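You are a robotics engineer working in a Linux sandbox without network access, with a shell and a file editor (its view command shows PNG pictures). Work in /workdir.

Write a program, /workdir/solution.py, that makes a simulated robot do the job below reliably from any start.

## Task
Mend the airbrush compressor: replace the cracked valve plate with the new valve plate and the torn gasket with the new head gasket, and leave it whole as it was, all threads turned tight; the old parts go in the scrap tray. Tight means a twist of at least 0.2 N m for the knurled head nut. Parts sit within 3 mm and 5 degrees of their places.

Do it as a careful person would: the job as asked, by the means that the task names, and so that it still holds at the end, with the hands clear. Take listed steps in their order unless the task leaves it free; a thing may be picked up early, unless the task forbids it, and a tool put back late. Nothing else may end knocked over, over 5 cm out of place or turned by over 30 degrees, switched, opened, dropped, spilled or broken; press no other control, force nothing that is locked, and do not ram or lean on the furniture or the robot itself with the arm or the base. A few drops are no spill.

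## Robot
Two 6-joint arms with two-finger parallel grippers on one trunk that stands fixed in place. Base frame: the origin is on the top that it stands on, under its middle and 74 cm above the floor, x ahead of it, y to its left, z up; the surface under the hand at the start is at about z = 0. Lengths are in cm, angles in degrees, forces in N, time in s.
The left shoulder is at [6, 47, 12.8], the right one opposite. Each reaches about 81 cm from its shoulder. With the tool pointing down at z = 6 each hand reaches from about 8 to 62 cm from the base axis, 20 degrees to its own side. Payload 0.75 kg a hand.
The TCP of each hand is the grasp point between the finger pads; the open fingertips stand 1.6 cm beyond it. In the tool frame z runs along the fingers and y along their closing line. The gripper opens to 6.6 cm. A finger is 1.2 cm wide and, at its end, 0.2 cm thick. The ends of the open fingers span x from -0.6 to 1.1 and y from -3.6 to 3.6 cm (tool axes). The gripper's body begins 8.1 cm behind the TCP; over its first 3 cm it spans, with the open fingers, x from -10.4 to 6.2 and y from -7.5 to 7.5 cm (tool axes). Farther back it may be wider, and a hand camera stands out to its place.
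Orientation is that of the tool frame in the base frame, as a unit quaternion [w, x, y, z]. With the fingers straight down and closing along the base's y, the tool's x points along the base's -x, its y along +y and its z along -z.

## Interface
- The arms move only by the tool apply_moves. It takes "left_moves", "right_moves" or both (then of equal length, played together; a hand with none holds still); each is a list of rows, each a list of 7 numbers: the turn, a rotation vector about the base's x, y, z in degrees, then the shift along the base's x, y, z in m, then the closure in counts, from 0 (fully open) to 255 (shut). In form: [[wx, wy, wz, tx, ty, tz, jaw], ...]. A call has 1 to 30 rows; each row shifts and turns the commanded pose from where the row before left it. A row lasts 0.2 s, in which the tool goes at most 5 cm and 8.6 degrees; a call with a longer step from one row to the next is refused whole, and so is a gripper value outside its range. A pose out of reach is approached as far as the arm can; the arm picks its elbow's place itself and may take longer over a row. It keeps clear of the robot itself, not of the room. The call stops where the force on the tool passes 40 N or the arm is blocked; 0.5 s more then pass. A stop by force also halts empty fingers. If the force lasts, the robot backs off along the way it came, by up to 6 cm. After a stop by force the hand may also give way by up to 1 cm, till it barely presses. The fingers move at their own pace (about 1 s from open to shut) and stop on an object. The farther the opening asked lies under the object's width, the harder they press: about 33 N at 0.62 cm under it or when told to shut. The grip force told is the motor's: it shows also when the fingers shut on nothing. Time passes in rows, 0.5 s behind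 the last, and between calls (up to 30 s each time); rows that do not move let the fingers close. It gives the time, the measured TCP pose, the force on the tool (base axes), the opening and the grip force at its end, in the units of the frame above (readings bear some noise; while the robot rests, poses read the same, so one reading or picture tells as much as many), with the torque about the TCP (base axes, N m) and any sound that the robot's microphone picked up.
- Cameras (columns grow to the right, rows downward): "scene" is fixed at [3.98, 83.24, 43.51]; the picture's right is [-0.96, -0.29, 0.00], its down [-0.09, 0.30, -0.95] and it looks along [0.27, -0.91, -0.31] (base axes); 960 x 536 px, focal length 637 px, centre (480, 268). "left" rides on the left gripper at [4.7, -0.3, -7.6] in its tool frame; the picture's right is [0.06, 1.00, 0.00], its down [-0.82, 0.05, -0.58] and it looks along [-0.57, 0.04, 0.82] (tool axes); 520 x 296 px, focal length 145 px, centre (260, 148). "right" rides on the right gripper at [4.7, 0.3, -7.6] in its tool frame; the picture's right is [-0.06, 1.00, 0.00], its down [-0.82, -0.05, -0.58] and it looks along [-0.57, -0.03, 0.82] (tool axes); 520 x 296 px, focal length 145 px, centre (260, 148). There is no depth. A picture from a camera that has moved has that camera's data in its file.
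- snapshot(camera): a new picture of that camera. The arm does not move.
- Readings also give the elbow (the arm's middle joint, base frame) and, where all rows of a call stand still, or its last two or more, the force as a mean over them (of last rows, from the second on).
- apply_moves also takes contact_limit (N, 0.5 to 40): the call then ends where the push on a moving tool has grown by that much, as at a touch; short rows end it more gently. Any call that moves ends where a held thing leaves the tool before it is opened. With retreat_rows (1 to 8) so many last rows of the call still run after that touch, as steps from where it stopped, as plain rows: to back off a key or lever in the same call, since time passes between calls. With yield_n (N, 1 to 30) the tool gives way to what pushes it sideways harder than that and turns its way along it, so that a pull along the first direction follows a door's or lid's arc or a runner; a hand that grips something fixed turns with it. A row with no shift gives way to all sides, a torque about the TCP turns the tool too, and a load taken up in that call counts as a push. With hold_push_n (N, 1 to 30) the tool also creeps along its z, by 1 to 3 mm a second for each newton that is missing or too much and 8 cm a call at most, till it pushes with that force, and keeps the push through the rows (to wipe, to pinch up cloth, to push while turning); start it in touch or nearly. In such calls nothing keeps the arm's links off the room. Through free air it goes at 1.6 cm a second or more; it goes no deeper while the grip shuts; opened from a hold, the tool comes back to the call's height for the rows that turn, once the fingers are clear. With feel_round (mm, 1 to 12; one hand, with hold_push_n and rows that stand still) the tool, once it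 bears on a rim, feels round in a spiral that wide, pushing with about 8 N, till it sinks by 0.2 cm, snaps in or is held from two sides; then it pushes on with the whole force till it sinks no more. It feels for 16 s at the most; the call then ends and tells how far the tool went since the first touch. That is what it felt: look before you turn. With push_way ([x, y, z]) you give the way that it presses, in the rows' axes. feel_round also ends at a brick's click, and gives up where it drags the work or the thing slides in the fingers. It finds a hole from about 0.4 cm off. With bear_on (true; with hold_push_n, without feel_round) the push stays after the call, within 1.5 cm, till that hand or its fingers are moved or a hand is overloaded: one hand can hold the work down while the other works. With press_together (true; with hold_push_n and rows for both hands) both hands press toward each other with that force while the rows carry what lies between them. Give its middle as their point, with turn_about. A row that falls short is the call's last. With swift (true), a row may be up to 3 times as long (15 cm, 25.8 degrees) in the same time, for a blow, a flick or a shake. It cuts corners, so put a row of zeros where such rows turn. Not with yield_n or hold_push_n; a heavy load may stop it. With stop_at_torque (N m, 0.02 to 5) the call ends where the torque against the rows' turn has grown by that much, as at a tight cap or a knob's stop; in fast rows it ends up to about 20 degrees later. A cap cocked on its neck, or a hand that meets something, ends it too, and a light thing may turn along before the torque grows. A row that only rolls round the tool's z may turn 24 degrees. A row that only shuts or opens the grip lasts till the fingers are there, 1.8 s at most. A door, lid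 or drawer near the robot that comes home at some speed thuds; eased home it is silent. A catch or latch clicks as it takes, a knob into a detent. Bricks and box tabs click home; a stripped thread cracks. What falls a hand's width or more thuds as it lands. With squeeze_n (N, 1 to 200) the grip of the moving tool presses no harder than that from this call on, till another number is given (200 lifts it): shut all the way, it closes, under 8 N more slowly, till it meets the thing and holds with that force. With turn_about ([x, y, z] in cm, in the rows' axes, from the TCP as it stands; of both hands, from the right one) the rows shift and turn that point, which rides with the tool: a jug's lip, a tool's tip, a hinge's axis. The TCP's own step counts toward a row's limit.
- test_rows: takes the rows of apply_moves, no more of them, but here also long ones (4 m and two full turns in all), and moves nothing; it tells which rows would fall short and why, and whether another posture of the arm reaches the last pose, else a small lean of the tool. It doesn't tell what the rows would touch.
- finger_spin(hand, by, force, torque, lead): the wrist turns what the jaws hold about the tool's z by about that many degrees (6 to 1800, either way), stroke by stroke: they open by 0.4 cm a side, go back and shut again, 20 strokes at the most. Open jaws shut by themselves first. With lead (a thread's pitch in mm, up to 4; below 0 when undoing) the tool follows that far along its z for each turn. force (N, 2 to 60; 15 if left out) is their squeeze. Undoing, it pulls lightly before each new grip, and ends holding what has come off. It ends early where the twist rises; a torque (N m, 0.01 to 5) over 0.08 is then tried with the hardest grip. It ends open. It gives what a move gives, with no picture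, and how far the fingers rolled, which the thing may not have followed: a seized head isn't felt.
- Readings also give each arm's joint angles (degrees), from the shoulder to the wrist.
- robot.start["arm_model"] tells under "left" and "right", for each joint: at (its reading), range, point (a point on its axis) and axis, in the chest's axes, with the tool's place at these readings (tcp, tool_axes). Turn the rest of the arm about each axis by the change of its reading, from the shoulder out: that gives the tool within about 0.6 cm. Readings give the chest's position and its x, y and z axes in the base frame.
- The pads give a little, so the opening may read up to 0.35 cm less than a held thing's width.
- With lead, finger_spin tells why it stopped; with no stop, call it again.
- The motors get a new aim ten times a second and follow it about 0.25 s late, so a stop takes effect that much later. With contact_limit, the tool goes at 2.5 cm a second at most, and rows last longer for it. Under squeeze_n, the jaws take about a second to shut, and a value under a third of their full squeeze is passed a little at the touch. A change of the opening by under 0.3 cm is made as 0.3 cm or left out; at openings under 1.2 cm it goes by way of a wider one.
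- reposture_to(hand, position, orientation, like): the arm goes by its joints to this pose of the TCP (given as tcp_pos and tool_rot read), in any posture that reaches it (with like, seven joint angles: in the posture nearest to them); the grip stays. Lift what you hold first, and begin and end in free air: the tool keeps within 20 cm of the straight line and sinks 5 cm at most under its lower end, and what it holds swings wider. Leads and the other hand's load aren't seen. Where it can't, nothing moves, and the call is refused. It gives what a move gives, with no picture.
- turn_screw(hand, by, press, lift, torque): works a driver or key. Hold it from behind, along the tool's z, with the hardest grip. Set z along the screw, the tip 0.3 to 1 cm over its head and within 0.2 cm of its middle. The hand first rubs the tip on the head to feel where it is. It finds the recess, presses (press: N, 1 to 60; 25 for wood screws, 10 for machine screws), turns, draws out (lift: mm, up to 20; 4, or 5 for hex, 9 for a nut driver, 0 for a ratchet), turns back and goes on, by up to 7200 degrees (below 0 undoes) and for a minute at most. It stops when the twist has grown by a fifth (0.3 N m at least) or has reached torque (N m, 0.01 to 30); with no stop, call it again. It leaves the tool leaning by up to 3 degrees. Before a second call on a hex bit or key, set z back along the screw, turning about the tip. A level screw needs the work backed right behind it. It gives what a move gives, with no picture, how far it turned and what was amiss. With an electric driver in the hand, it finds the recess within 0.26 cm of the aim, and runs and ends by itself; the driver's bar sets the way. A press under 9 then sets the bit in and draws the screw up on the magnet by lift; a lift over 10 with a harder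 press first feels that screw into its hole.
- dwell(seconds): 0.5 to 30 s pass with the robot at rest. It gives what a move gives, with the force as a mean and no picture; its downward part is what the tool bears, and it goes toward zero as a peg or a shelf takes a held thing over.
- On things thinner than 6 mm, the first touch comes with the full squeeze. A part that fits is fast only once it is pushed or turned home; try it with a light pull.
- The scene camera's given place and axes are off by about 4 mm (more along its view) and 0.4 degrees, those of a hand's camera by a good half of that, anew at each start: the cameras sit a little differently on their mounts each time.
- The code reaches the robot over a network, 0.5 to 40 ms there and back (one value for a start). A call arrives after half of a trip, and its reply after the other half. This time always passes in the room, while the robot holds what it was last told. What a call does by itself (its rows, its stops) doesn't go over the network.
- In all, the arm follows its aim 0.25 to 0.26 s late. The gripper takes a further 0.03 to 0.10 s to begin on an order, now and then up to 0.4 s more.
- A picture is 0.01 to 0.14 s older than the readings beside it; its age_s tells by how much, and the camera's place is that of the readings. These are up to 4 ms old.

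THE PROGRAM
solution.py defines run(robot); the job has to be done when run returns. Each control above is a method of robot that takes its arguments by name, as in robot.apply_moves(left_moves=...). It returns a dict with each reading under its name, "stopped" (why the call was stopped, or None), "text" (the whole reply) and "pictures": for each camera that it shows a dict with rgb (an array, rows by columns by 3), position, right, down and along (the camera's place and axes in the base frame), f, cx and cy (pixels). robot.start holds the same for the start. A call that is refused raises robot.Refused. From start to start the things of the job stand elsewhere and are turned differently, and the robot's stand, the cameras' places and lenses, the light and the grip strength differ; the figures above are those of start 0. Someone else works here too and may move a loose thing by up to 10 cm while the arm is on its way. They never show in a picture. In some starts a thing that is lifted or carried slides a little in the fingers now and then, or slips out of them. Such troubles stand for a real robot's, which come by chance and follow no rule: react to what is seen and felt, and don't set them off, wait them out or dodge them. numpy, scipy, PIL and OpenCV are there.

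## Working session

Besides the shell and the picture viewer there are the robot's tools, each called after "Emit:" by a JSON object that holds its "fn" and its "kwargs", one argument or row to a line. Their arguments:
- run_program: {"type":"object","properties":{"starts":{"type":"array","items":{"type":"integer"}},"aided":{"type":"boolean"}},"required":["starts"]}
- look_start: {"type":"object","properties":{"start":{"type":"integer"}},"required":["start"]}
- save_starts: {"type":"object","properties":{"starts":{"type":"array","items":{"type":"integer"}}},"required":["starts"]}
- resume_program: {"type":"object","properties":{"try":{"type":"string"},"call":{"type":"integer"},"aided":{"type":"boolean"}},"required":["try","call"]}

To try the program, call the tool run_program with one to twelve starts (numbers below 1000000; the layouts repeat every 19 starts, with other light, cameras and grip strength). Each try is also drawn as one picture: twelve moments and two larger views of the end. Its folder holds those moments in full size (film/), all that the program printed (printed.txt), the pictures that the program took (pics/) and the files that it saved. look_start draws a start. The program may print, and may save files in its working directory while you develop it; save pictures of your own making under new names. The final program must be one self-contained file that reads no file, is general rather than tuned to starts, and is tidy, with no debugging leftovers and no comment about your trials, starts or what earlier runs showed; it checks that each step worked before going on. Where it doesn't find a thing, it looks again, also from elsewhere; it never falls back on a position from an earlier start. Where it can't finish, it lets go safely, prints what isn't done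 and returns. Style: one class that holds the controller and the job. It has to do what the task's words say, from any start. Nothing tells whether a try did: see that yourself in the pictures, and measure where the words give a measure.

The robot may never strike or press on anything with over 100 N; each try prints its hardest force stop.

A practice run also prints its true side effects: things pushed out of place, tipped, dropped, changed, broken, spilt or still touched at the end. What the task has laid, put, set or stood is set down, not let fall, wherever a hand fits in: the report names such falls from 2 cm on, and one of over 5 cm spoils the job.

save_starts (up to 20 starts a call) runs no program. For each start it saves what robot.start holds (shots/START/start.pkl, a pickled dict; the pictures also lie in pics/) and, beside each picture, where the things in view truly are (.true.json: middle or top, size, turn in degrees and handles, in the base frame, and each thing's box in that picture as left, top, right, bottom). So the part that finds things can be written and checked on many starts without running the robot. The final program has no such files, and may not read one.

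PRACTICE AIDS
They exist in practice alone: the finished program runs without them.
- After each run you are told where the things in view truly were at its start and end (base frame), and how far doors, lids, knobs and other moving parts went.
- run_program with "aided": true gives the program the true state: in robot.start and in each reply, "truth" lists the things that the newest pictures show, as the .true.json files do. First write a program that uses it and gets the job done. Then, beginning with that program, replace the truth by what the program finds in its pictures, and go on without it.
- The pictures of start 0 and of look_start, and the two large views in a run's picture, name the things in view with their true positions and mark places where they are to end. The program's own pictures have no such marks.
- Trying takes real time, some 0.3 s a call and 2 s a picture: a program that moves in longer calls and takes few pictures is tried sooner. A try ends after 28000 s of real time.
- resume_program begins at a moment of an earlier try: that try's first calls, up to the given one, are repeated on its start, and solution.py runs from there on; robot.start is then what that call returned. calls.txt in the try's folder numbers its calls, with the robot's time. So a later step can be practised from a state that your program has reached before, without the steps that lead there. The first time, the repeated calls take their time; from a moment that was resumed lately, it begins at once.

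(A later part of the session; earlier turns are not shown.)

View /workdir/m.png

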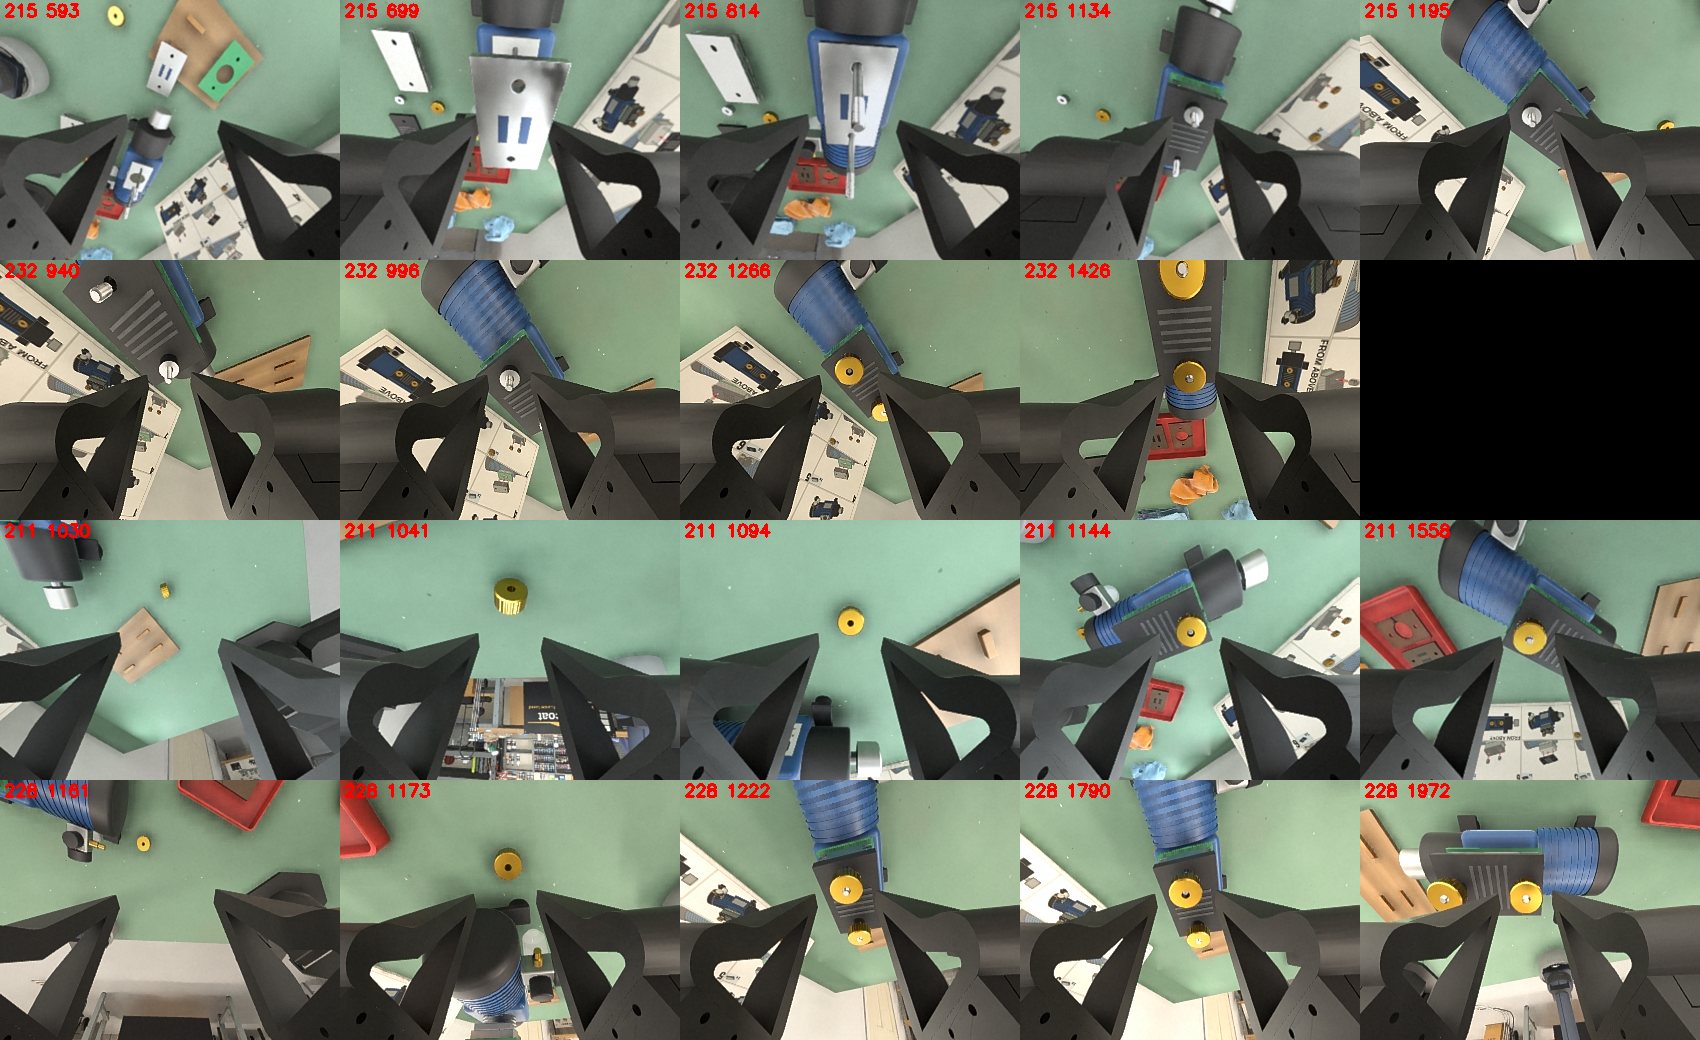

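```bash
cd /workdir; for d in runs/040_*; do cmp solution.py $d/solution.py || echo "differs: $d"; done; cmp solution.py w/core.py && python3 -m py_compile solution.py && echo "final file ok"; grep -c "^class " solution.py; grep -n "open(\|pickle\|truth\|Probe\|MODEL" solution.py; grep -n "print(" solution.py; grep -L "Not done\|Giving up" runs/040_*/printed.txt | wc -l; grep -c "slipped" runs/040_*/printed.txt | grep -v ":0"
```

```text
final file ok
1
1475:                print(f'The {name} bears a twist of {min(twists[-2:]):.2f} N m.')
1537:                print(f'Once more: {trouble}.')
1539:                print(f'Giving up: {trouble}.')
1547:            print(f'Done: {steps.pop(0)[0]}.')
1549:            print(f'Not done: {", ".join(step[0] for step in steps)}.')
12
runs/040_start211/printed.txt:1
runs/040_start212/printed.txt:1
runs/040_start215/printed.txt:2
runs/040_start228/printed.txt:1
```

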